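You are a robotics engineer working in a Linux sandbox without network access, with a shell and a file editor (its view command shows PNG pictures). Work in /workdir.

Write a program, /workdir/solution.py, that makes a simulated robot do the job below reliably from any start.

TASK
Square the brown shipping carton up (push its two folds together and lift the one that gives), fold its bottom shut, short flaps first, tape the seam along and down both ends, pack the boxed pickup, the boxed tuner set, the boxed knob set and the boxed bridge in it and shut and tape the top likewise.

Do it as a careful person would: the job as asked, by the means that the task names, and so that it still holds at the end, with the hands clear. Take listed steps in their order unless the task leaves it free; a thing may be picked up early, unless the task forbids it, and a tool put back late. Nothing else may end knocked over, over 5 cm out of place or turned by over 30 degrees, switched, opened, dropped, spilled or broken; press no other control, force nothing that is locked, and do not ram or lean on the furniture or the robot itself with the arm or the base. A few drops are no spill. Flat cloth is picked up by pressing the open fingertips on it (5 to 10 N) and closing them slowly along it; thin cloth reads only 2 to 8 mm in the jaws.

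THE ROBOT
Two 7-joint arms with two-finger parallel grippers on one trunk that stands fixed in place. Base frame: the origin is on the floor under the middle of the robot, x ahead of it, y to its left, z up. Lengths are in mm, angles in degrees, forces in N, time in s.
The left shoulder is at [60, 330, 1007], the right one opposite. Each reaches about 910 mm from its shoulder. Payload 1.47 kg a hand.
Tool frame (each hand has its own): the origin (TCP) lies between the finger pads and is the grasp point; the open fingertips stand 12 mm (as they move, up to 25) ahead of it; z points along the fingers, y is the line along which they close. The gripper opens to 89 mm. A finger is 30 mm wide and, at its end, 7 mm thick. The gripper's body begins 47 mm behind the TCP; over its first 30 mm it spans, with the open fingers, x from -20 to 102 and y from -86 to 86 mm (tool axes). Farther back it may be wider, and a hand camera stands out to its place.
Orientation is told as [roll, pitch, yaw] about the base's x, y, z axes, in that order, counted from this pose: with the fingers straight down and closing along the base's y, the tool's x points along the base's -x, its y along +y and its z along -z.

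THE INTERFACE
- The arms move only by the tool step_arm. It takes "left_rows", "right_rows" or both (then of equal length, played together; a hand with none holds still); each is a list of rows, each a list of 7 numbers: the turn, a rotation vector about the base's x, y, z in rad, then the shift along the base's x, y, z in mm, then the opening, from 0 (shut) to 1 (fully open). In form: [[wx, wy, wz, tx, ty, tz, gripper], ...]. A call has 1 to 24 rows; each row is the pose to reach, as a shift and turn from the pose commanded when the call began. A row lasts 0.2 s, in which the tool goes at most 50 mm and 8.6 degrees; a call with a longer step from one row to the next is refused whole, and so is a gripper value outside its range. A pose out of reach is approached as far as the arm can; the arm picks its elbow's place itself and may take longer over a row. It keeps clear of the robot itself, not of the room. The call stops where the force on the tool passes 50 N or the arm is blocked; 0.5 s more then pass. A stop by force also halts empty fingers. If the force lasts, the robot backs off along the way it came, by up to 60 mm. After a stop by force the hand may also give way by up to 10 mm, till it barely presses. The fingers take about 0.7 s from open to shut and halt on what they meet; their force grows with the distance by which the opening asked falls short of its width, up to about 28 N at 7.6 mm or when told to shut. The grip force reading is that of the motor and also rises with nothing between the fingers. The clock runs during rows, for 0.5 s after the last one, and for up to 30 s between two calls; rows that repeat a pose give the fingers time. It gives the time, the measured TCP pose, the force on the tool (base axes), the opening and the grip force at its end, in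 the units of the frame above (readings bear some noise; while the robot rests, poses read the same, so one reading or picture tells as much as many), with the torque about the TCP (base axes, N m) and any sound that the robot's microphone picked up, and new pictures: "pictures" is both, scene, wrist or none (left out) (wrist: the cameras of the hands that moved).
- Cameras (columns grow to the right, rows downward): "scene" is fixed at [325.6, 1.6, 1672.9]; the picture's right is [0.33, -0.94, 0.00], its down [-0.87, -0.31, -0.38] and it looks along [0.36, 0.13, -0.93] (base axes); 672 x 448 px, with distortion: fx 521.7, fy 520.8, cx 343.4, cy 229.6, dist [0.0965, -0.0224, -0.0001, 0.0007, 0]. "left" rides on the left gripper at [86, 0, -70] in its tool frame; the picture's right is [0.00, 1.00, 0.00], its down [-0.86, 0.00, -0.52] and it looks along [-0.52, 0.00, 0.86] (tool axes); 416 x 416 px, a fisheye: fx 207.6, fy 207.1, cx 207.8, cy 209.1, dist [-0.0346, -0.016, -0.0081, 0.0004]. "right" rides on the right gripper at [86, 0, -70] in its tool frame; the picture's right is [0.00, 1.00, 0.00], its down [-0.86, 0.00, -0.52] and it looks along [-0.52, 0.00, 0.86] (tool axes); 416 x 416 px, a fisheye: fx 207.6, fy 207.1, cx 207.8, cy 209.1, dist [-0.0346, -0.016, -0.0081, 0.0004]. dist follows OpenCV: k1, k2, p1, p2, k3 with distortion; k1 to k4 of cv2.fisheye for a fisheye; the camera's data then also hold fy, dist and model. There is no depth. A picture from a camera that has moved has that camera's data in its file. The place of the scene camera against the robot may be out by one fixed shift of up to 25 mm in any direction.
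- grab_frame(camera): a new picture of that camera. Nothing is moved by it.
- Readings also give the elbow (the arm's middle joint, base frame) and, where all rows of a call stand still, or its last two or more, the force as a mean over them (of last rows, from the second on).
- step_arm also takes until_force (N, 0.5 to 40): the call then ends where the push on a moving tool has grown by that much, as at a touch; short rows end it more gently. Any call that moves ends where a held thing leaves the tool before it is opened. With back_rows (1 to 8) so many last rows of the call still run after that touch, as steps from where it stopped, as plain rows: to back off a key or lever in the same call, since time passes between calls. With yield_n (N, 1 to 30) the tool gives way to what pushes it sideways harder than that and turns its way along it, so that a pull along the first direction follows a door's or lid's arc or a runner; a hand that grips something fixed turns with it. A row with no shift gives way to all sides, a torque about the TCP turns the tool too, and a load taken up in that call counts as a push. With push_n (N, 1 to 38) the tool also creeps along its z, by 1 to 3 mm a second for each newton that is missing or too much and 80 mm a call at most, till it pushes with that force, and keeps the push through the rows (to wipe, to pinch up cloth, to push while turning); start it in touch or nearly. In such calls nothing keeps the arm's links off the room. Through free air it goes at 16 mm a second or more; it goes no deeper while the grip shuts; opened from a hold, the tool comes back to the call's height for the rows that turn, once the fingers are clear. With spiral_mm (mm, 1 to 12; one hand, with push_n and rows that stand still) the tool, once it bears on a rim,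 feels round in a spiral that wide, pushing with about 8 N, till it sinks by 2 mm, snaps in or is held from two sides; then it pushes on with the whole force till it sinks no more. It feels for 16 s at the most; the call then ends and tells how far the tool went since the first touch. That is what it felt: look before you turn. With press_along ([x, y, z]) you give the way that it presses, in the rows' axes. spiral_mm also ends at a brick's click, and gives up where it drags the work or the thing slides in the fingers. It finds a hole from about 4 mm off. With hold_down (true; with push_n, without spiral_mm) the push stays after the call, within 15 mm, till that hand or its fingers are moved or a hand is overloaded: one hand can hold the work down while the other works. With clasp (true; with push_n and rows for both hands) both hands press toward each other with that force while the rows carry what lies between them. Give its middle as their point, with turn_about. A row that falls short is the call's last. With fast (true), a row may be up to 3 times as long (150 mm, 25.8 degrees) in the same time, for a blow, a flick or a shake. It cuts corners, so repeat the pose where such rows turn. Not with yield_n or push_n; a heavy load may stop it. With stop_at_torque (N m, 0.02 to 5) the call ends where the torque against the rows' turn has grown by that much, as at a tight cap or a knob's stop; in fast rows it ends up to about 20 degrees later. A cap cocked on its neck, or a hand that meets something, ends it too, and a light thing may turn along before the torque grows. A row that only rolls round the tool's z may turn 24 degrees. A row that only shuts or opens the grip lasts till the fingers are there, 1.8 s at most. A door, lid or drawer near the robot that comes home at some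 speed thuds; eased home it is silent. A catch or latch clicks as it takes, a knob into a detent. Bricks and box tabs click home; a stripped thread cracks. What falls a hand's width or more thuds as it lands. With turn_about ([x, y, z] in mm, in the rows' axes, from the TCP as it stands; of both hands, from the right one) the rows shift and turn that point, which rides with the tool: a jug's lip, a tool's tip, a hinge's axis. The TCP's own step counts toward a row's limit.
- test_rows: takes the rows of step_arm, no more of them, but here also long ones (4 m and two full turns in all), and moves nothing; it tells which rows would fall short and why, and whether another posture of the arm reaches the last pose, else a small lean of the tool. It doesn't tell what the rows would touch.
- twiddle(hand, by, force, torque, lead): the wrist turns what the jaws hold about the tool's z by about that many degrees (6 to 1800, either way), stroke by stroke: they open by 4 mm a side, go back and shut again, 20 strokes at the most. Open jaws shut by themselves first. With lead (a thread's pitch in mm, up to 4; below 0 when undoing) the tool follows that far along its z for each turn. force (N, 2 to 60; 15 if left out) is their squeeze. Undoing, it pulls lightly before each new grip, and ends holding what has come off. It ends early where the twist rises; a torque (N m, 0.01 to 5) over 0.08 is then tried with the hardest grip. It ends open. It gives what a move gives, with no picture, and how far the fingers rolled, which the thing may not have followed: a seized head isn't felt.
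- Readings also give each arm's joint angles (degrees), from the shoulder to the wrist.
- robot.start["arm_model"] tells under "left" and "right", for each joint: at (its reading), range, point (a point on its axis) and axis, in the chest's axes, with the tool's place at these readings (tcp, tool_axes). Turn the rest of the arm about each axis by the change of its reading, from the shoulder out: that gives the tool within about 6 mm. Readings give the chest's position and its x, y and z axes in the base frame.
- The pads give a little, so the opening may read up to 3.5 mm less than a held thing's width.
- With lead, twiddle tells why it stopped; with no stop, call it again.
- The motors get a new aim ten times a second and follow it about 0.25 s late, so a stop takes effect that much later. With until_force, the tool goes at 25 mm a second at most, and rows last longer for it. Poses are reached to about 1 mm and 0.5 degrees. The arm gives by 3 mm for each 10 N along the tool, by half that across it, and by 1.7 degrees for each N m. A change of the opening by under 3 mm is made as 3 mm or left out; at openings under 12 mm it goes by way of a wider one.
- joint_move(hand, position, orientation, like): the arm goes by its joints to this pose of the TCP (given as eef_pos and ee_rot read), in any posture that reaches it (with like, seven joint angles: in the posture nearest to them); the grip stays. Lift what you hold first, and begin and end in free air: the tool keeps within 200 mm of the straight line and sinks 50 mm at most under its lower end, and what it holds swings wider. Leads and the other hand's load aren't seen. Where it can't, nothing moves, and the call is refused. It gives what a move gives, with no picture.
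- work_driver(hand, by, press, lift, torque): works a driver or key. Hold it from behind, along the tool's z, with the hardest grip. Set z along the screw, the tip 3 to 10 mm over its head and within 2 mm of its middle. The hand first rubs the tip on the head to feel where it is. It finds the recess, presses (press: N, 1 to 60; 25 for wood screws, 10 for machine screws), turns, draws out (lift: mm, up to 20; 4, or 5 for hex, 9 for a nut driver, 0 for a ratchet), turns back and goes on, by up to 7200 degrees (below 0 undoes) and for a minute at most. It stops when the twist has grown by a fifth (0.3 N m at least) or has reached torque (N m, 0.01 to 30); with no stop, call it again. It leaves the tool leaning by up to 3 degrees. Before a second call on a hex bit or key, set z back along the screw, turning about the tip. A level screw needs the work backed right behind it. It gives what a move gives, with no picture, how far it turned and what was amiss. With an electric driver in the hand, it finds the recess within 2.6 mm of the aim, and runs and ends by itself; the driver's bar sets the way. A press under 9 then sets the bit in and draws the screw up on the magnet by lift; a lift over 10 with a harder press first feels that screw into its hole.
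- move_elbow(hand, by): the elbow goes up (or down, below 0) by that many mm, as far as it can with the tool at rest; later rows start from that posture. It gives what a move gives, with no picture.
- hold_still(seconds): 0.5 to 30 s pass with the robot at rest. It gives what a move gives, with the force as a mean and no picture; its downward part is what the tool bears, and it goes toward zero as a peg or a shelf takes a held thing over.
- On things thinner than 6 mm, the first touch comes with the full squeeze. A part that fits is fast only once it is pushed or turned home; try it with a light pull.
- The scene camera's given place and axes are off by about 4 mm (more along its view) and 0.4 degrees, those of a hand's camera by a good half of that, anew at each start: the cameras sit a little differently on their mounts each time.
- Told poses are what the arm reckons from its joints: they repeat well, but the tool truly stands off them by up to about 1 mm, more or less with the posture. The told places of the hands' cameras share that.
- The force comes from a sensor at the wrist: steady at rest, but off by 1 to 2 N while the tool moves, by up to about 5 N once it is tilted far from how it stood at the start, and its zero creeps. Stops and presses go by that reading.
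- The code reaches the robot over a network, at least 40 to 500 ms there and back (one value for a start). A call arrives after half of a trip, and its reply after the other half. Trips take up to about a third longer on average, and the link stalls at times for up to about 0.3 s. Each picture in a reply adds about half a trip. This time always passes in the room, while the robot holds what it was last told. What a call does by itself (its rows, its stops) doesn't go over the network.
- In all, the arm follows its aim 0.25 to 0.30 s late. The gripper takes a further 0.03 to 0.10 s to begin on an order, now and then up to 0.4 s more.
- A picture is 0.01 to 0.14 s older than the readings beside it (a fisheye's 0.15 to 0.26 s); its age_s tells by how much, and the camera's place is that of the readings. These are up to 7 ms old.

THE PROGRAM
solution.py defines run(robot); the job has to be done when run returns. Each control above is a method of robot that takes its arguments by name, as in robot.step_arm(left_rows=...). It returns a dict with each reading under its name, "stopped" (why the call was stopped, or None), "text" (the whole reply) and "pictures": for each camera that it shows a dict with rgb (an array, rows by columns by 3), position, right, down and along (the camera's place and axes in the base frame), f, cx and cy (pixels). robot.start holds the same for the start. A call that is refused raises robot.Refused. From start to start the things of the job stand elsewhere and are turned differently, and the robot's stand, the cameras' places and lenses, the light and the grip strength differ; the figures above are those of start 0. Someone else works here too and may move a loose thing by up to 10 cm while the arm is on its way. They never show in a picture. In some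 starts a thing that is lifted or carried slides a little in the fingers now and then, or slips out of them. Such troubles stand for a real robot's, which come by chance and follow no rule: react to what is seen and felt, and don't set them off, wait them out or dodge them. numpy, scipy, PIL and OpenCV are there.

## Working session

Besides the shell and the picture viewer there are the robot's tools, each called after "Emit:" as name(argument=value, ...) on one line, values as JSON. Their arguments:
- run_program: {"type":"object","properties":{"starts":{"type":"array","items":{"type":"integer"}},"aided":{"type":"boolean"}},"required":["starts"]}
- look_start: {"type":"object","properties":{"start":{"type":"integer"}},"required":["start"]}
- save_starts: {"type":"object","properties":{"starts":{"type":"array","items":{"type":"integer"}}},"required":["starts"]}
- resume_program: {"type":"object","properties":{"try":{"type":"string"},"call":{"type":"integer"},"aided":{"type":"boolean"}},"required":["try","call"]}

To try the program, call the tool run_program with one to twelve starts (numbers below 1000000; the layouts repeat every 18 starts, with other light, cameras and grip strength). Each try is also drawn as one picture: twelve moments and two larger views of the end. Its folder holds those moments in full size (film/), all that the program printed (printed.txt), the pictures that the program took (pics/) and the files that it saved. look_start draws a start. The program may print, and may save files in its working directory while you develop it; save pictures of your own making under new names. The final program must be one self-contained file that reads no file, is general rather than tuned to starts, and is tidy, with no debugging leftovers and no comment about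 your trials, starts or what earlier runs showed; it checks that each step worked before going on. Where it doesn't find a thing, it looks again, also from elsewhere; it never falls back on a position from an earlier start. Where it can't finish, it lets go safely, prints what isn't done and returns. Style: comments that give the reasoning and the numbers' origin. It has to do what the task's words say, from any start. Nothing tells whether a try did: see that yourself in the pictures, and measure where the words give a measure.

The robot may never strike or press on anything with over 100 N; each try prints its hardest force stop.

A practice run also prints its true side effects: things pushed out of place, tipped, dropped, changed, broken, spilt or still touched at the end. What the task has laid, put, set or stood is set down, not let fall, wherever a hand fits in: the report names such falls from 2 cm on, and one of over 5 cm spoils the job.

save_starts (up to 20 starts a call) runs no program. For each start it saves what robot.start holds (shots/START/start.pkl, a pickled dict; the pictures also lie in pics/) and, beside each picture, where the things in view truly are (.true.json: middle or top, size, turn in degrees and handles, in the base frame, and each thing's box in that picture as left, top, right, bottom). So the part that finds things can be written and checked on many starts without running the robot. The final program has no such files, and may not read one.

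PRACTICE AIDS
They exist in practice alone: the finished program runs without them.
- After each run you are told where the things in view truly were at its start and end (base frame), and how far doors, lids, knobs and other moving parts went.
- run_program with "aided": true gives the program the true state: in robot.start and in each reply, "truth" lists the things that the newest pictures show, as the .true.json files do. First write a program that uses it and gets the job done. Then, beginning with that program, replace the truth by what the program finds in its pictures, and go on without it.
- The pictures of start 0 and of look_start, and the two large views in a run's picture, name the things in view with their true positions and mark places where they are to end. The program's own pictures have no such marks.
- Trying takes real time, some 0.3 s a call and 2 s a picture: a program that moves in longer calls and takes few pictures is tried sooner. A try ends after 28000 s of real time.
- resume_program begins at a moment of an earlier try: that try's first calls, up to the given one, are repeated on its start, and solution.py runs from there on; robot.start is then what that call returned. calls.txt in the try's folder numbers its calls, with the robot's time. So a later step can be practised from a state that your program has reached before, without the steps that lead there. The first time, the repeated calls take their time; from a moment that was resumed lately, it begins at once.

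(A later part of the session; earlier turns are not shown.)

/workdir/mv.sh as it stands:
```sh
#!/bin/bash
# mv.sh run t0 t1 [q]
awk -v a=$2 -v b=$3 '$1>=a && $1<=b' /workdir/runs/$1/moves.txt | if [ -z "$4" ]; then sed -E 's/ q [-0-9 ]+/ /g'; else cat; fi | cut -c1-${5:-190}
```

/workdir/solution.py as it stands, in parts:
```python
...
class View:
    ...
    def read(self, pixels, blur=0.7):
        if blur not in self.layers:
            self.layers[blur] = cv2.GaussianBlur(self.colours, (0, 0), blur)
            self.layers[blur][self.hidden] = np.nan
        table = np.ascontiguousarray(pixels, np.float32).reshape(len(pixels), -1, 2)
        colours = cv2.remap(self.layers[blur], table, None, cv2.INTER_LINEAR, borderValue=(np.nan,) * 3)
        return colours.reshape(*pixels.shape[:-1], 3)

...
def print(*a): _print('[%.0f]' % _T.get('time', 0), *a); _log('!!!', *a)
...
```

```bash
cd /workdir; for f in runs/08[0-9]*/dev.txt runs/09*/dev.txt; do s=$(grep "tape_shows" $f | awk '{print substr($4,1,1)}' | tr -d '\n'); case "$s" in *F*) echo "$f $s";; esac; done; grep -c tape_shows runs/08[0-9]*/dev.txt runs/09*/dev.txt | grep -v ":0" | wc -l; sed -n 36,64p runs/095_start286/dev.txt | grep -v "spot box" | cut -c1-150; ./mv.sh 095_start286 305 352 | cut -c1-170
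```

```text
runs/082_start463/dev.txt TTTTTFTTT
runs/095_start286/dev.txt TTFTTFTTFTTFTTTTTT
50
244 _ach.tape.return_gun.spot gun  (621, -447) turned 2 [0.76, 0.76] err +1.1 +0.2 -0.0 t0.3
250 _ach.taped.look.see carton  ((548, -43) turned -5, [90, 90]) [0.35, 0.33] err -2.3 +1.0 +0.4 z866 tilt90 backB=90 frontB=90 leftB=90 leftW=88 righ
250 _ach.taped tape_shows  True   t0.0
254 _ach.taped tape_shows  True   t0.0
254 _ach.taped tape_shows  False   t0.0
257 _ach.tape.look.see carton  ((548, -43) turned -5, [90, 90]) [0.35, 0.33] err -2.3 +1.0 +0.4 z866 tilt90 backB=90 frontB=90 leftB=90 leftW=88 right
264 _ach.tape.see carton  ((546, -43) turned -6, [90, 90]) [0.36] err -4.2 +1.8 -0.7 z866 tilt90 backB=90 frontB=90 leftB=90 leftW=88 rightB=90 t0.6
270 _ach.tape.fetch_gun.approach.spot gun  (621, -447) turned 2 [0.78, 0.78] err +1.1 +0.2 -0.3 t0.3
271 _ach.tape.fetch_gun.approach.spot gun  (621, -447) turned 2 [0.8, 0.8] err +1.5 +0.2 -0.0 t0.3
!!! Trying to tape the bottom: the gun left the right hand.
292 _ach.survey.spot gun  (729, -409) turned -10 [0.7, 0.25] err +110.7 +34.1 -11.6 t0.4
297 _ach.taped.look.see carton  ((548, -44) turned -5, [90, 90]) [0.35, 0.33] err -1.9 +1.0 +0.1 z866 tilt90 backB=90 frontB=90 leftB=90 leftW=88 righ
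297 _ach.taped tape_shows  True   t0.0
301 _ach.taped tape_shows  True   t0.0
301 _ach.taped tape_shows  False   t0.0
!!! Trying to tape the bottom: the fingers came down on the gun.
319 _ach.survey.spot gun  (721, -421) turned -7 [0.77, 0.76] err +102.5 +23.3 -8.5 t0.4
326 _ach.taped.look.see carton  ((548, -44) turned -5, [90, 90]) [0.35, 0.33] err -2.2 +0.7 +0.2 z866 tilt90 backB=90 frontB=90 leftB=90 leftW=88 righ
326 _ach.taped tape_shows  True   t0.0
330 _ach.taped tape_shows  True   t0.0
330 _ach.taped tape_shows  False   t0.0
305.0 park:2132 |l 509 191 1096 F 0.1 0.1 -0.2 w89/0 
307.6 ready_gun:2068 |r 699 -406 1032 F -0.6 -0.2 0.4 w53/0 
310.1 ready_gun:2070 |r 731 -409 826 F -1.3 0.4 5.8 w53/1 
312.9 grasp:1547 |r 729 -410 776 F -0.8 0.2 -0.7 w53/0 stopped in row 10 (right hand): the force on the tool changed by as much as
314.3 let_go:1858 |r 729 -410 802 F -0.5 0.0 0.0 w53/0 
316.3 rise:1869 |r 699 -406 1034 F -0.6 0.0 0.5 w53/0 
319.4 go:1875 |l 559 177 1060 F -0.4 -0.5 -0.2 w89/0 |r 559 -222 1061 F -0.2 0.0 0.1 w89/0 
325.6 go:1875 |l 558 56 1080 F 0.1 -0.2 -0.5 w89/0 |r 541 -144 1082 F -0.3 0.2 0.3 w89/0 
329.7 taped:2121 |r 667 -124 979 F -0.3 0.1 -0.2 w89/0 |l 354 -27 983 F -0.2 -0.4 -0.2 w89/0 
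331.0 rise:1869 |l 353 -27 1032 F -0.4 -0.5 -0.7 w89/0 |r 667 -124 1033 F -0.2 -0.1 -0.1 w89/0 
333.3 park:2132 |l 507 191 1097 F -0.2 -0.4 0.1 w89/0 
335.7 ready_gun:2068 |r 697 -417 1034 F -0.5 0.5 0.1 w53/0 
338.2 ready_gun:2070 |r 722 -420 823 F -0.6 0.2 0.0 w53/0 
340.8 grasp:1547 |r 722 -420 773 F -0.7 0.3 -0.1 w53/0 
342.0 grasp:1549 |r 722 -421 773 F -0.8 0.1 0.5 w22/25 
347.5 relay:1603 |r 490 -443 783 F -0.4 0.2 -4.1 w22/25 
348.5 relay:1603 |r 480 -444 774 F 0.0 -0.1 -2.6 w22/24 
350.1 release:1558 |r 480 -444 773 F -0.2 0.2 0.1 w49/0 
351.4 release:1559 |r 480 -443 892 F -0.4 0.2 -0.3 w49/0 
```

```bash
cd /workdir && ./mka.sh && cp solution.py tmp/final_v7.py && wc solution.py && ./py -c "import ast;ast.parse(open('solution.py').read());print('ok')" && grep -n "open(\|truth\|dev\b\|pickle\|imwrite\|\.save(" solution.py | head -20; cat mka.sh
```

```text
built
  2222  14440 108853 solution.py
ok
#!/bin/bash
cd /workdir; ./mk.sh src/p0_head.py src/p1a_fit.py src/p1b_find.py src/p2_plan.py src/p3_steps.py src/p4_run.py "$@"
```

Emit:
run_program(starts=[557,558,559,560,561,562,563,564,565,566,567,568])

```text
start 557: the program ran to its end; ended at 766 s after 420 calls; force stops 0; side effects: none; picture: runs/096_start557/film.png
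truly, at the start (base frame, mm): boxed pickup middle [654.0, 246.0, 758.0], turned -99.0 degrees; brown shipping carton inside top [552.0, 77.0, 818.0], turned -107.0 degrees; boxed tuner set middle [807.0, 145.0, 757.0], turned -100.0 degrees; boxed knob set middle [790.0, 12.0, 755.0], turned 32.0 degrees; boxed bridge middle [810.0, -154.0, 754.0], turned 130.0 degrees; brown shipping carton back bottom flap middle [465.0, -53.0, 751.0], turned to 0.0 degrees (shut 90.0, open 0.0); brown shipping carton back wall middle [550.0, -79.0, 751.0], turned to 178.0 degrees (shut 90.0, open 0.0); brown shipping carton back top flap middle [635.0, -105.0, 751.0], turned to 0.0 degrees (shut 90.0, open 0.0); red tape gun middle [607.0, -288.0, 769.0], turned -1.0 degrees; brown shipping carton left bottom flap middle [523.0, 118.0, 748.0], turned to 0.0 degrees (shut 90.0, open 0.0); brown shipping carton front bottom flap middle [510.0, 91.0, 742.0], turned to 0.0 degrees (shut 90.0, open 0.0); brown shipping carton left wall middle [604.0, 93.0, 748.0], turned to 2.0 degrees (shut 90.0, open 0.0); brown shipping carton front top flap middle [680.0, 38.0, 742.0], turned to 0.0 degrees (shut 90.0, open 0.0); brown shipping carton left top flap middle [685.0, 68.0, 748.0], turned to 0.0 degrees (shut 90.0, open 0.0)
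truly, at the end (base frame, mm): brown shipping carton middle [557.0, 101.0, 792.0], turned -8.0 degrees; brown shipping carton right top flap middle [617.0, 15.0, 839.0], turned to 90.0 degrees (shut 90.0, open 0.0); brown shipping carton back top flap middle [546.0, -14.0, 843.0], turned to 90.2 degrees (shut 90.0, open 0.0); brown shipping carton right wall middle [655.0, 11.0, 792.0], turned to 88.0 degrees (shut 90.0, open 0.0); brown shipping carton left top flap middle [481.0, 35.0, 839.0], turned to 90.0 degrees (shut 90.0, open 0.0); brown shipping carton left wall middle [443.0, 39.0, 792.0], turned to 88.0 degrees (shut 90.0, open 0.0); brown shipping carton front top flap middle [552.0, 64.0, 843.0], turned to 90.3 degrees (shut 90.0, open 0.0); brown shipping carton back wall middle [541.0, -51.0, 792.0], turned to 92.0 degrees (shut 90.0, open 0.0); red tape gun middle [605.0, -290.0, 769.0], turned 0.0 degrees; carton leaflet middle [1049.0, 59.0, 873.0], turned -90.0 degrees
truly, parts that move: brown shipping carton back bottom flap turns from 90 (shut) to 0 (open) degrees: 0 at the start, -0.1 to 90.3 on the way, 90 at the end; brown shipping carton back wall turns from 90 (shut) to 0 (open) degrees: 178 at the start, 45 to 178 on the way, 92 at the end; brown shipping carton back top flap turns from 90 (shut) to 0 (open) degrees: 0 at the start, -1.5 to 90.3 on the way, 90.2 at the end; brown shipping carton left bottom flap turns from 90 (shut) to 0 (open) degrees: 0 at the start, 0 to 121.8 on the way, 89.7 at the end; brown shipping carton front bottom flap turns from 90 (shut) to 0 (open) degrees: 0 at the start, -0.1 to 90.3 on the way, 90 at the end; brown shipping carton left wall turns from 90 (shut) to 0 (open) degrees: 2 at the start, 2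 to 135 on the way, 88 at the end; brown shipping carton front top flap turns from 90 (shut) to 0 (open) degrees: 0 at the start, -1.3 to 90.3 on the way, 90.3 at the end; brown shipping carton left top flap turns from 90 (shut) to 0 (open) degrees: 0 at the start, 0 to 107.3 on the way, 90 at the end
Trying to tape the top: the gun has slid in the jaws.

start 558: the program ran to its end; ended at 787 s after 381 calls; force stops 0; side effects: none; picture: runs/096_start558/film.png
truly, at the start (base frame, mm): boxed pickup middle [758.0, 323.0, 758.0], turned 79.0 degrees; brown shipping carton inside top [570.0, 120.0, 818.0], turned -90.0 degrees; boxed tuner set middle [822.0, 186.0, 757.0], turned -99.0 degrees; boxed knob set middle [638.0, 279.0, 755.0], turned 81.0 degrees; boxed bridge middle [824.0, -74.0, 754.0], turned 12.0 degrees; brown shipping carton back bottom flap middle [526.0, -30.0, 751.0], turned to 0.0 degrees (shut 90.0, open 0.0); brown shipping carton back wall middle [615.0, -30.0, 751.0], turned to 178.0 degrees (shut 90.0, open 0.0); brown shipping carton left bottom flap middle [530.0, 150.0, 748.0], turned to 0.0 degrees (shut 90.0, open 0.0); brown shipping carton front bottom flap middle [526.0, 120.0, 742.0], turned to 0.0 degrees (shut 90.0, open 0.0); red tape gun middle [614.0, -232.0, 769.0], turned 0.0 degrees; brown shipping carton back top flap middle [704.0, -30.0, 751.0], turned to 0.0 degrees (shut 90.0, open 0.0); brown shipping carton left wall middle [615.0, 150.0, 748.0], turned to 2.0 degrees (shut 90.0, open 0.0); brown shipping carton left top flap middle [700.0, 150.0, 748.0], turned to 0.0 degrees (shut 90.0, open 0.0); brown shipping carton front top flap middle [704.0, 120.0, 742.0], turned to 0.0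 degrees (shut 90.0, open 0.0); wound copper coil middle [705.0, 500.0, 746.0], turned -90.0 degrees
truly, at the end (base frame, mm): brown shipping carton middle [563.0, 138.0, 792.0], turned -7.0 degrees; brown shipping carton right top flap middle [624.0, 52.0, 839.0], turned to 90.0 degrees (shut 90.0, open 0.0); brown shipping carton back top flap middle [554.0, 23.0, 843.0], turned to 90.2 degrees (shut 90.0, open 0.0); brown shipping carton right wall middle [662.0, 48.0, 792.0], turned to 88.0 degrees (shut 90.0, open 0.0); brown shipping carton left top flap middle [488.0, 71.0, 839.0], turned to 90.0 degrees (shut 90.0, open 0.0); brown shipping carton left wall middle [450.0, 74.0, 792.0], turned to 88.0 degrees (shut 90.0, open 0.0); brown shipping carton back wall middle [549.0, -15.0, 792.0], turned to 92.0 degrees (shut 90.0, open 0.0); brown shipping carton front top flap middle [558.0, 100.0, 843.0], turned to 90.3 degrees (shut 90.0, open 0.0); red tape gun middle [612.0, -232.0, 769.0], turned 0.0 degrees; carton leaflet middle [1004.0, 30.0, 873.0], turned -90.0 degrees
truly, parts that move: brown shipping carton back bottom flap turns from 90 (shut) to 0 (open) degrees: 0 at the start, -0.2 to 90.3 on the way, 90 at the end; brown shipping carton back wall turns from 90 (shut) to 0 (open) degrees: 178 at the start, 45 to 178 on the way, 92 at the end; brown shipping carton left bottom flap turns from 90 (shut) to 0 (open) degrees: 0 at the start, 0 to 124.6 on the way, 89.7 at the end; brown shipping carton front bottom flap turns from 90 (shut) to 0 (open) degrees: 0 at the start, 0 to 90.3 on the way, 90 at the end; brown shipping carton back top flap turns from 90 (shut) to 0 (open) degrees: 0 at the start, -0.8 to 90.2 on the way, 90.2 at the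 end; brown shipping carton left wall turns from 90 (shut) to 0 (open) degrees: 2 at the start, 2 to 135 on the way, 88 at the end; brown shipping carton left top flap turns from 90 (shut) to 0 (open) degrees: 0 at the start, 0 to 108.3 on the way, 90 at the end; brown shipping carton front top flap turns from 90 (shut) to 0 (open) degrees: 0 at the start, -0.3 to 90.3 on the way, 90.3 at the end

start 559: the program ran to its end; ended at 677 s after 373 calls; force stops 0; side effects: none; picture: runs/096_start559/film.png
truly, at the start (base frame, mm): boxed pickup middle [736.0, 195.0, 758.0], turned -135.0 degrees; brown shipping carton inside top [492.0, 23.0, 818.0], turned -114.0 degrees; boxed tuner set middle [604.0, 268.0, 757.0], turned -77.0 degrees; boxed knob set middle [732.0, 52.0, 755.0], turned 118.0 degrees; boxed bridge middle [710.0, -127.0, 754.0], turned -95.0 degrees; brown shipping carton back wall middle [471.0, -132.0, 751.0], turned to 178.0 degrees (shut 90.0, open 0.0); brown shipping carton back bottom flap middle [390.0, -95.0, 751.0], turned to 0.0 degrees (shut 90.0, open 0.0); brown shipping carton back top flap middle [552.0, -168.0, 751.0], turned to 0.0 degrees (shut 90.0, open 0.0); brown shipping carton front bottom flap middle [452.0, 42.0, 742.0], turned to 0.0 degrees (shut 90.0, open 0.0); brown shipping carton left wall middle [545.0, 32.0, 748.0], turned to 2.0 degrees (shut 90.0, open 0.0); brown shipping carton left bottom flap middle [468.0, 67.0, 748.0], turned to 0.0 degrees (shut 90.0, open 0.0); red tape gun middle [578.0, -278.0, 769.0], turned 1.0 degrees; wound copper coil middle [605.0, 450.0, 746.0], turned -90.0 degrees; brown shipping carton front top flap middle [614.0, -32.0, 742.0], turned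 to 0.0 degrees (shut 90.0, open 0.0); brown shipping carton left top flap middle [622.0, -3.0, 748.0], turned to 0.0 degrees (shut 90.0, open 0.0); flat ceramic magnet middle [655.0, 450.0, 743.0], turned -90.0 degrees
truly, at the end (base frame, mm): brown shipping carton middle [508.0, 120.0, 792.0], turned -4.0 degrees; brown shipping carton right top flap middle [572.0, 37.0, 839.0], turned to 89.8 degrees (shut 90.0, open 0.0); brown shipping carton back top flap middle [503.0, 5.0, 843.0], turned to 90.1 degrees (shut 90.0, open 0.0); brown shipping carton right wall middle [610.0, 35.0, 792.0], turned to 88.4 degrees (shut 90.0, open 0.0); brown shipping carton left top flap middle [435.0, 50.0, 839.0], turned to 89.8 degrees (shut 90.0, open 0.0); brown shipping carton left wall middle [397.0, 51.0, 792.0], turned to 88.4 degrees (shut 90.0, open 0.0); brown shipping carton front top flap middle [505.0, 82.0, 843.0], turned to 90.2 degrees (shut 90.0, open 0.0); brown shipping carton back wall middle [500.0, -33.0, 792.0], turned to 91.6 degrees (shut 90.0, open 0.0); red tape gun middle [578.0, -276.0, 769.0], turned 3.0 degrees; carton leaflet middle [940.0, -26.0, 873.0], turned -86.0 degrees
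truly, parts that move: brown shipping carton back wall turns from 90 (shut) to 0 (open) degrees: 178 at the start, 45 to 178 on the way, 91.6 at the end; brown shipping carton back bottom flap turns from 90 (shut) to 0 (open) degrees: 0 at the start, -0.6 to 90.3 on the way, 90 at the end; brown shipping carton back top flap turns from 90 (shut) to 0 (open) degrees: 0 at the start, -1.5 to 90.1 on the way, 90.1 at the end; brown shipping carton front bottom flap turns from 90 (shut) to 0 (open) degrees: 0 at the start, -1.2 to 90.3 on the way, 90 at the end; brown shipping carton left wall turns from 90 (shut) to 0 (open) degrees: 2 at the start, 2 to 135 on the way, 88.4 at the end; brown shipping carton left bottom flap turns from 90 (shut) to 0 (open) degrees: 0 at the start, 0 to 122.3 on the way, 89.7 at the end; brown shipping carton front top flap turns from 90 (shut) to 0 (open) degrees: 0 at the start, -1.5 to 90.2 on the way, 90.2 at the end; brown shipping carton left top flap turns from 90 (shut) to 0 (open) degrees: 0 at the start, 0 to 109.6 on the way, 89.8 at the end
Trying to pack the pickup: the pickup left the left hand.
Trying to pack the bridge: the bridge left the right hand.

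start 560: the program ran to its end; ended at 667 s after 350 calls; force stops 0; side effects: none; picture: runs/096_start560/film.png
truly, at the start (base frame, mm): brown shipping carton middle [476.0, -118.0, 742.0], turned -82.0 degrees; boxed pickup middle [536.0, 107.0, 758.0], turned -160.0 degrees; brown shipping carton inside top [432.0, -124.0, 818.0], turned -82.0 degrees; boxed tuner set middle [686.0, 133.0, 757.0], turned -130.0 degrees; boxed knob set middle [726.0, -194.0, 755.0], turned 38.0 degrees; boxed bridge middle [756.0, -336.0, 754.0], turned -128.0 degrees; red tape gun middle [528.0, -424.0, 769.0], turned -8.0 degrees; brown shipping carton back bottom flap middle [409.0, -279.0, 751.0], turned to 0.0 degrees (shut 90.0, open 0.0); brown shipping carton back wall middle [497.0, -266.0, 751.0], turned to 178.0 degrees (shut 90.0, open 0.0); brown shipping carton back top flap middle [585.0, -254.0, 751.0], turned to 0.0 degrees (shut 90.0, open 0.0); brown shipping carton left wall middle [472.0, -88.0, 748.0], turned to 2.0 degrees (shut 90.0, open 0.0); wound copper coil middle [605.0, 300.0, 746.0], turned -90.0 degrees; brown shipping carton left top flap middle [556.0, -76.0, 748.0], turned to 0.0 degrees (shut 90.0, open 0.0); brown shipping carton left bottom flap middle [388.0, -100.0, 748.0], turned to 0.0 degrees (shut 90.0, open 0.0); brown shipping carton front bottom flap middle [388.0, -130.0, 742.0], turned to 0.0 degrees (shut 90.0, open 0.0); brown shipping carton front top flap middle [564.0, -106.0, 742.0], turned to 0.0 degrees (shut 90.0, open 0.0)
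truly, at the end (base frame, mm): brown shipping carton middle [531.0, -1.0, 792.0], turned 1.0 degrees; brown shipping carton right top flap middle [603.0, -78.0, 839.0], turned to 90.0 degrees (shut 90.0, open 0.0); brown shipping carton front top flap middle [532.0, -39.0, 843.0], turned to 90.3 degrees (shut 90.0, open 0.0); brown shipping carton left top flap middle [466.0, -78.0, 839.0], turned to 90.0 degrees (shut 90.0, open 0.0); brown shipping carton right wall middle [641.0, -77.0, 792.0], turned to 88.2 degrees (shut 90.0, open 0.0); brown shipping carton left wall middle [428.0, -79.0, 792.0], turned to 88.2 degrees (shut 90.0, open 0.0); brown shipping carton back top flap middle [537.0, -116.0, 843.0], turned to 90.2 degrees (shut 90.0, open 0.0); brown shipping carton back wall middle [538.0, -155.0, 792.0], turned to 91.8 degrees (shut 90.0, open 0.0); carton leaflet middle [951.0, -148.0, 873.0], turned -94.0 degrees; flat ceramic magnet middle [655.0, 300.0, 743.0], turned -90.0 degrees; wound copper coil middle [605.0, 300.0, 746.0], turned -90.0 degrees; steel pole piece middle [811.0, 316.0, 756.0], turned -90.0 degrees; steel pole piece middle [811.0, 348.0, 756.0], turned -90.0 degrees
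truly, parts that move: brown shipping carton back bottom flap turns from 90 (shut) to 0 (open) degrees: 0 at the start, -1.3 to 90.3 on the way, 90 at the end; brown shipping carton back wall turns from 90 (shut) to 0 (open) degrees: 178 at the start, 45 to 178 on the way, 91.8 at the end; brown shipping carton back top flap turns from 90 (shut) to 0 (open) degrees: 0 at the start, -1.1 to 90.3 on the way, 90.2 at the end; brown shipping carton left wall turns from 90 (shut) to 0 (open) degrees: 2 at the start, 2 to 135 on the way, 88.2 at the end; brown shipping carton left top flap turns from 90 (shut) to 0 (open) degrees: 0 at the start, 0 to 109.1 on the way, 90 at the end; brown shipping carton left bottom flap turns from 90 (shut) to 0 (open) degrees: 0 at the start, 0 to 123.6 on the way, 89.7 at the end; brown shipping carton front bottom flap turns from 90 (shut) to 0 (open) degrees: 0 at the start, -1.5 to 90.3 on the way, 90 at the end; brown shipping carton front top flap turns from 90 (shut) to 0 (open) degrees: 0 at the start, -1.4 to 90.3 on the way, 90.3 at the end

start 561: the program ran to its end; ended at 676 s after 341 calls; force stops 0; side effects: none; picture: runs/096_start561/film.png
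truly, at the start (base frame, mm): boxed pickup middle [625.0, 246.0, 758.0], turned -153.0 degrees; brown shipping carton inside top [365.0, 166.0, 818.0], turned -102.0 degrees; boxed tuner set middle [688.0, 113.0, 757.0], turned 88.0 degrees; boxed knob set middle [555.0, -67.0, 755.0], turned 111.0 degrees; boxed bridge middle [694.0, -188.0, 754.0], turned -118.0 degrees; brown shipping carton back top flap middle [466.0, -8.0, 751.0], turned to 0.0 degrees (shut 90.0, open 0.0); brown shipping carton left wall middle [415.0, 187.0, 748.0], turned to 2.0 degrees (shut 90.0, open 0.0); brown shipping carton back wall middle [379.0, 11.0, 751.0], turned to 178.0 degrees (shut 90.0, open 0.0); brown shipping carton left bottom flap middle [332.0, 204.0, 748.0], turned to 0.0 degrees (shut 90.0, open 0.0); red tape gun middle [396.0, -257.0, 769.0], turned -4.0 degrees; brown shipping carton left top flap middle [498.0, 169.0, 748.0], turned to 0.0 degrees (shut 90.0, open 0.0); brown shipping carton front bottom flap middle [322.0, 175.0, 742.0], turned to 0.0 degrees (shut 90.0, open 0.0); brown shipping carton front top flap middle [496.0, 139.0, 742.0], turned to 0.0 degrees (shut 90.0, open 0.0); brown shipping carton back bottom flap middle [292.0, 29.0, 751.0], turned to 0.0 degrees (shut 90.0, open 0.0); wound copper coil middle [505.0, 450.0, 746.0], turned -90.0 degrees; flat ceramic magnet middle [555.0, 450.0, 743.0], turned -90.0 degrees
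truly, at the end (base frame, mm): brown shipping carton middle [511.0, 146.0, 792.0], turned -6.0 degrees; brown shipping carton right top flap middle [573.0, 61.0, 839.0], turned to 89.8 degrees (shut 90.0, open 0.0); brown shipping carton back top flap middle [504.0, 31.0, 843.0], turned to 90.0 degrees (shut 90.0, open 0.0); brown shipping carton left top flap middle [437.0, 78.0, 839.0], turned to 89.8 degrees (shut 90.0, open 0.0); brown shipping carton right wall middle [611.0, 58.0, 792.0], turned to 87.9 degrees (shut 90.0, open 0.0); brown shipping carton left wall middle [399.0, 81.0, 792.0], turned to 87.9 degrees (shut 90.0, open 0.0); brown shipping carton front top flap middle [507.0, 108.0, 843.0], turned to 90.1 degrees (shut 90.0, open 0.0); brown shipping carton back wall middle [499.0, -7.0, 792.0], turned to 92.1 degrees (shut 90.0, open 0.0); carton leaflet middle [853.0, 94.0, 873.0], turned -90.0 degrees; red tape gun middle [397.0, -257.0, 769.0], turned -4.0 degrees
truly, parts that move: brown shipping carton back top flap turns from 90 (shut) to 0 (open) degrees: 0 at the start, -1.2 to 90.1 on the way, 90 at the end; brown shipping carton left wall turns from 90 (shut) to 0 (open) degrees: 2 at the start, 2 to 135 on the way, 87.9 at the end; brown shipping carton back wall turns from 90 (shut) to 0 (open) degrees: 178 at the start, 45 to 178 on the way, 92.1 at the end; brown shipping carton left bottom flap turns from 90 (shut) to 0 (open) degrees: 0 at the start, 0 to 121.9 on the way, 89.7 at the end; brown shipping carton left top flap turns from 90 (shut) to 0 (open) degrees: 0 at the start, 0 to 109.1 on the way, 89.8 at the end; brown shipping carton front bottom flap turns from 90 (shut) to 0 (open) degrees: 0 at the start, -0.7 to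 90.3 on the way, 90 at the end; brown shipping carton front top flap turns from 90 (shut) to 0 (open) degrees: 0 at the start, -0.3 to 90.1 on the way, 90.1 at the end; brown shipping carton back bottom flap turns from 90 (shut) to 0 (open) degrees: 0 at the start, -0.6 to 90.3 on the way, 90 at the end

start 562: the program ran to its end; ended at 653 s after 351 calls; force stops 0; side effects: none; picture: runs/096_start562/film.png
truly, at the start (base frame, mm): boxed pickup middle [758.0, 165.0, 758.0], turned -164.0 degrees; brown shipping carton inside top [613.0, 30.0, 818.0], turned 98.0 degrees; boxed tuner set middle [781.0, -78.0, 757.0], turned -122.0 degrees; boxed knob set middle [564.0, -168.0, 755.0], turned 90.0 degrees; boxed bridge middle [670.0, -233.0, 754.0], turned -12.0 degrees; brown shipping carton back top flap middle [460.0, 159.0, 751.0], turned to 0.0 degrees (shut 90.0, open 0.0); brown shipping carton back wall middle [548.0, 172.0, 751.0], turned to 178.0 degrees (shut 90.0, open 0.0); brown shipping carton front top flap middle [481.0, 11.0, 742.0], turned to 0.0 degrees (shut 90.0, open 0.0); brown shipping carton left top flap middle [489.0, -19.0, 748.0], turned to 0.0 degrees (shut 90.0, open 0.0); brown shipping carton left wall middle [573.0, -6.0, 748.0], turned to 2.0 degrees (shut 90.0, open 0.0); brown shipping carton back bottom flap middle [636.0, 184.0, 751.0], turned to 0.0 degrees (shut 90.0, open 0.0); brown shipping carton front bottom flap middle [657.0, 36.0, 742.0], turned to 0.0 degrees (shut 90.0, open 0.0); brown shipping carton left bottom flap middle [657.0, 6.0, 748.0], turned to 0.0 degrees (shut 90.0, open 0.0); red tape gun middle [585.0, -388.0, 769.0], turned -4.0 degrees; wound copper coil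 middle [655.0, 350.0, 746.0], turned -90.0 degrees; flat ceramic magnet middle [705.0, 350.0, 743.0], turned -90.0 degrees
truly, at the end (base frame, mm): brown shipping carton middle [497.0, -39.0, 792.0], turned 173.0 degrees; brown shipping carton left top flap middle [572.0, 28.0, 839.0], turned to 90.0 degrees (shut 90.0, open 0.0); brown shipping carton front top flap middle [502.0, -1.0, 843.0], turned to 90.3 degrees (shut 90.0, open 0.0); brown shipping carton left wall middle [610.0, 25.0, 792.0], turned to 87.6 degrees (shut 90.0, open 0.0); brown shipping carton right top flap middle [436.0, 48.0, 839.0], turned to 90.0 degrees (shut 90.0, open 0.0); brown shipping carton right wall middle [398.0, 51.0, 792.0], turned to 87.6 degrees (shut 90.0, open 0.0); brown shipping carton back top flap middle [505.0, 77.0, 843.0], turned to 90.3 degrees (shut 90.0, open 0.0); brown shipping carton back wall middle [510.0, 115.0, 792.0], turned to 92.4 degrees (shut 90.0, open 0.0); carton leaflet middle [965.0, -81.0, 873.0], turned -84.0 degrees; red tape gun middle [585.0, -388.0, 769.0], turned -4.0 degrees; wound copper coil middle [655.0, 350.0, 746.0], turned -90.0 degrees
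truly, parts that move: brown shipping carton back top flap turns from 90 (shut) to 0 (open) degrees: 0 at the start, -1.5 to 90.3 on the way, 90.3 at the end; brown shipping carton back wall turns from 90 (shut) to 0 (open) degrees: 178 at the start, 45 to 178 on the way, 92.4 at the end; brown shipping carton front top flap turns from 90 (shut) to 0 (open) degrees: 0 at the start, -1.4 to 90.3 on the way, 90.3 at the end; brown shipping carton left top flap turns from 90 (shut) to 0 (open) degrees: 0 at the start, 0 to 110.3 on the way, 90 at the end; brown shipping carton left wall turns from 90 (shut) to 0 (open) degrees: 2 at the start, 2 to 135 on the way, 87.6 at the end; brown shipping carton back bottom flap turns from 90 (shut) to 0 (open) degrees: 0 at the start, -1.5 to 90.3 on the way, 90 at the end; brown shipping carton front bottom flap turns from 90 (shut) to 0 (open) degrees: 0 at the start, -1.1 to 90.3 on the way, 90 at the end; brown shipping carton left bottom flap turns from 90 (shut) to 0 (open) degrees: 0 at the start, 0 to 123.1 on the way, 89.7 at the end

start 563: the program ran to its end; ended at 804 s after 420 calls; force stops 0; side effects: none; picture: runs/096_start563/film.png
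truly, at the start (base frame, mm): brown shipping carton middle [573.0, -69.0, 742.0], turned -86.0 degrees; boxed pickup middle [675.0, 104.0, 758.0], turned 0.0 degrees; brown shipping carton inside top [528.0, -73.0, 818.0], turned -86.0 degrees; boxed tuner set middle [840.0, -34.0, 757.0], turned -145.0 degrees; boxed knob set middle [818.0, -161.0, 755.0], turned -90.0 degrees; boxed bridge middle [804.0, -281.0, 754.0], turned -61.0 degrees; brown shipping carton back bottom flap middle [495.0, -225.0, 751.0], turned to 0.0 degrees (shut 90.0, open 0.0); brown shipping carton left bottom flap middle [486.0, -45.0, 748.0], turned to 0.0 degrees (shut 90.0, open 0.0); brown shipping carton back wall middle [584.0, -219.0, 751.0], turned to 178.0 degrees (shut 90.0, open 0.0); brown shipping carton front bottom flap middle [484.0, -76.0, 742.0], turned to 0.0 degrees (shut 90.0, open 0.0); brown shipping carton left wall middle [570.0, -39.0, 748.0], turned to 2.0 degrees (shut 90.0, open 0.0); brown shipping carton back top flap middle [672.0, -212.0, 751.0], turned to 0.0 degrees (shut 90.0, open 0.0); brown shipping carton left top flap middle [655.0, -33.0, 748.0], turned to 0.0 degrees (shut 90.0, open 0.0); brown shipping carton front top flap middle [661.0, -63.0, 742.0], turned to 0.0 degrees (shut 90.0, open 0.0)
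truly, at the end (base frame, mm): brown shipping carton middle [559.0, 25.0, 792.0], turned -7.0 degrees; brown shipping carton right top flap middle [620.0, -59.0, 839.0], turned to 90.0 degrees (shut 90.0, open 0.0); brown shipping carton back top flap middle [548.0, -90.0, 843.0], turned to 90.3 degrees (shut 90.0, open 0.0); brown shipping carton right wall middle [658.0, -63.0, 792.0], turned to 89.3 degrees (shut 90.0, open 0.0); brown shipping carton left top flap middle [483.0, -43.0, 839.0], turned to 90.0 degrees (shut 90.0, open 0.0); brown shipping carton left wall middle [445.0, -39.0, 792.0], turned to 89.3 degrees (shut 90.0, open 0.0); brown shipping carton front top flap middle [555.0, -13.0, 843.0], turned to 90.3 degrees (shut 90.0, open 0.0); brown shipping carton back wall middle [543.0, -127.0, 792.0], turned to 90.7 degrees (shut 90.0, open 0.0); red tape gun middle [657.0, -425.0, 769.0], turned 0.0 degrees; carton leaflet middle [1042.0, -206.0, 873.0], turned -98.0 degrees
truly, parts that move: brown shipping carton back bottom flap turns from 90 (shut) to 0 (open) degrees: 0 at the start, -1.4 to 90.3 on the way, 90 at the end; brown shipping carton left bottom flap turns from 90 (shut) to 0 (open) degrees: 0 at the start, 0 to 120.9 on the way, 89.7 at the end; brown shipping carton back wall turns from 90 (shut) to 0 (open) degrees: 178 at the start, 45 to 178 on the way, 90.7 at the end; brown shipping carton front bottom flap turns from 90 (shut) to 0 (open) degrees: 0 at the start, -1.6 to 90.3 on the way, 90 at the end; brown shipping carton left wall turns from 90 (shut) to 0 (open) degrees: 2 at the start, 2 to 135 on the way, 89.3 at the end; brown shipping carton back top flap turns from 90 (shut) to 0 (open) degrees: 0 at the start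, -1.3 to 90.3 on the way, 90.3 at the end; brown shipping carton left top flap turns from 90 (shut) to 0 (open) degrees: 0 at the start, 0 to 107.8 on the way, 90 at the end; brown shipping carton front top flap turns from 90 (shut) to 0 (open) degrees: 0 at the start, -0.6 to 90.3 on the way, 90.3 at the end
Trying to pack the bridge: the bridge is no longer where it was.

start 564: the program ran to its end; ended at 679 s after 377 calls; force stops 0; side effects: none; picture: runs/096_start564/film.png
truly, at the start (base frame, mm): brown shipping carton middle [539.0, -49.0, 742.0], turned -94.0 degrees; boxed pickup middle [739.0, 90.0, 758.0], turned -115.0 degrees; brown shipping carton inside top [494.0, -46.0, 818.0], turned -94.0 degrees; boxed tuner set middle [725.0, -37.0, 757.0], turned 146.0 degrees; boxed knob set middle [533.0, 135.0, 755.0], turned 20.0 degrees; boxed bridge middle [752.0, -172.0, 754.0], turned 93.0 degrees; brown shipping carton back bottom flap middle [439.0, -192.0, 751.0], turned to 0.0 degrees (shut 90.0, open 0.0); wound copper coil middle [605.0, 350.0, 746.0], turned -90.0 degrees; brown shipping carton back wall middle [527.0, -199.0, 751.0], turned to 178.0 degrees (shut 90.0, open 0.0); brown shipping carton left bottom flap middle [456.0, -13.0, 748.0], turned to 0.0 degrees (shut 90.0, open 0.0); flat ceramic magnet middle [655.0, 350.0, 743.0], turned -90.0 degrees; brown shipping carton left wall middle [541.0, -19.0, 748.0], turned to 2.0 degrees (shut 90.0, open 0.0); red tape gun middle [518.0, -377.0, 769.0], turned 5.0 degrees; brown shipping carton front bottom flap middle [450.0, -43.0, 742.0], turned to 0.0 degrees (shut 90.0, open 0.0); brown shipping carton left top flap middle [626.0, -26.0, 748.0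], turned to 0.0 degrees (shut 90.0, open 0.0); brown shipping carton back top flap middle [616.0, -206.0, 751.0], turned to 0.0 degrees (shut 90.0, open 0.0)
truly, at the end (base frame, mm): brown shipping carton middle [499.0, 55.0, 792.0], turned -13.0 degrees; brown shipping carton right top flap middle [551.0, -36.0, 839.0], turned to 89.9 degrees (shut 90.0, open 0.0); brown shipping carton back top flap middle [478.0, -58.0, 843.0], turned to 90.2 degrees (shut 90.0, open 0.0); brown shipping carton right wall middle [588.0, -44.0, 792.0], turned to 88.2 degrees (shut 90.0, open 0.0); brown shipping carton left top flap middle [417.0, -4.0, 839.0], turned to 89.9 degrees (shut 90.0, open 0.0); brown shipping carton left wall middle [380.0, 3.0, 792.0], turned to 88.2 degrees (shut 90.0, open 0.0); brown shipping carton front top flap middle [491.0, 18.0, 843.0], turned to 90.2 degrees (shut 90.0, open 0.0); brown shipping carton back wall middle [470.0, -96.0, 792.0], turned to 91.8 degrees (shut 90.0, open 0.0); red tape gun middle [516.0, -377.0, 769.0], turned 5.0 degrees; carton leaflet middle [935.0, -130.0, 873.0], turned -85.0 degrees
truly, parts that move: brown shipping carton back bottom flap turns from 90 (shut) to 0 (open) degrees: 0 at the start, -0.9 to 90.3 on the way, 90 at the end; brown shipping carton back wall turns from 90 (shut) to 0 (open) degrees: 178 at the start, 45 to 178 on the way, 91.8 at the end; brown shipping carton left bottom flap turns from 90 (shut) to 0 (open) degrees: 0 at the start, 0 to 124.5 on the way, 89.7 at the end; brown shipping carton left wall turns from 90 (shut) to 0 (open) degrees: 2 at the start, 2 to 135 on the way, 88.2 at the end; brown shipping carton front bottom flap turns from 90 (shut) to 0 (open) degrees: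 0 at the start, -1.5 to 90.3 on the way, 90 at the end; brown shipping carton left top flap turns from 90 (shut) to 0 (open) degrees: 0 at the start, 0 to 110 on the way, 89.9 at the end; brown shipping carton back top flap turns from 90 (shut) to 0 (open) degrees: 0 at the start, -0.8 to 90.3 on the way, 90.2 at the end; brown shipping carton front top flap turns from 90 (shut) to 0 (open) degrees: 0 at the start, -0.5 to 90.2 on the way, 90.2 at the end

start 565: the program ran to its end; ended at 766 s after 388 calls; force stops 0; side effects: none; picture: runs/096_start565/film.png
truly, at the start (base frame, mm): boxed pickup middle [728.0, 149.0, 758.0], turned 144.0 degrees; brown shipping carton inside top [545.0, -64.0, 818.0], turned -119.0 degrees; boxed tuner set middle [787.0, -5.0, 757.0], turned 30.0 degrees; boxed knob set middle [779.0, -137.0, 755.0], turned 73.0 degrees; boxed bridge middle [783.0, -263.0, 754.0], turned 0.0 degrees; brown shipping carton back wall middle [512.0, -217.0, 751.0], turned to 178.0 degrees (shut 90.0, open 0.0); brown shipping carton back top flap middle [589.0, -260.0, 751.0], turned to 0.0 degrees (shut 90.0, open 0.0); brown shipping carton back bottom flap middle [434.0, -174.0, 751.0], turned to 0.0 degrees (shut 90.0, open 0.0); red tape gun middle [665.0, -390.0, 769.0], turned 5.0 degrees; brown shipping carton front top flap middle [662.0, -128.0, 742.0], turned to 0.0 degrees (shut 90.0, open 0.0); brown shipping carton front bottom flap middle [506.0, -42.0, 742.0], turned to 0.0 degrees (shut 90.0, open 0.0); brown shipping carton left wall middle [599.0, -59.0, 748.0], turned to 2.0 degrees (shut 90.0, open 0.0); brown shipping carton left top flap middle [673.0, -100.0, 748.0], turned to 0.0 degrees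 (shut 90.0, open 0.0); brown shipping carton left bottom flap middle [524.0, -18.0, 748.0], turned to 0.0 degrees (shut 90.0, open 0.0)
truly, at the end (base frame, mm): brown shipping carton middle [510.0, 118.0, 792.0], turned -6.0 degrees; brown shipping carton right top flap middle [572.0, 33.0, 839.0], turned to 89.7 degrees (shut 90.0, open 0.0); brown shipping carton back top flap middle [502.0, 3.0, 843.0], turned to 90.0 degrees (shut 90.0, open 0.0); brown shipping carton right wall middle [610.0, 30.0, 792.0], turned to 88.1 degrees (shut 90.0, open 0.0); brown shipping carton left top flap middle [436.0, 50.0, 839.0], turned to 89.7 degrees (shut 90.0, open 0.0); brown shipping carton left wall middle [398.0, 53.0, 792.0], turned to 88.1 degrees (shut 90.0, open 0.0); brown shipping carton front top flap middle [506.0, 80.0, 843.0], turned to 90.1 degrees (shut 90.0, open 0.0); brown shipping carton back wall middle [498.0, -35.0, 792.0], turned to 91.9 degrees (shut 90.0, open 0.0); carton leaflet middle [972.0, -55.0, 873.0], turned -90.0 degrees; red tape gun middle [664.0, -392.0, 769.0], turned 7.0 degrees; wound copper coil middle [655.0, 350.0, 746.0], turned -90.0 degrees
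truly, parts that move: brown shipping carton back wall turns from 90 (shut) to 0 (open) degrees: 178 at the start, 45 to 178 on the way, 91.9 at the end; brown shipping carton back top flap turns from 90 (shut) to 0 (open) degrees: 0 at the start, -1 to 90.1 on the way, 90 at the end; brown shipping carton back bottom flap turns from 90 (shut) to 0 (open) degrees: 0 at the start, -0.2 to 90.3 on the way, 90 at the end; brown shipping carton front top flap turns from 90 (shut) to 0 (open) degrees: 0 at the start, -0.9 to 90.1 on the way, 90.1 at the end; brown shipping carton front bottom flap turns from 90 (shut) to 0 (open) degrees: 0 at the start, 0 to 90.3 on the way, 90 at the end; brown shipping carton left wall turns from 90 (shut) to 0 (open) degrees: 2 at the start, 2 to 135 on the way, 88.1 at the end; brown shipping carton left top flap turns from 90 (shut) to 0 (open) degrees: 0 at the start, 0 to 108 on the way, 89.7 at the end; brown shipping carton left bottom flap turns from 90 (shut) to 0 (open) degrees: 0 at the start, 0 to 124.5 on the way, 89.7 at the end

start 566: the program ran to its end; ended at 765 s after 396 calls; force stops 0; side effects: none; picture: runs/096_start566/film.png
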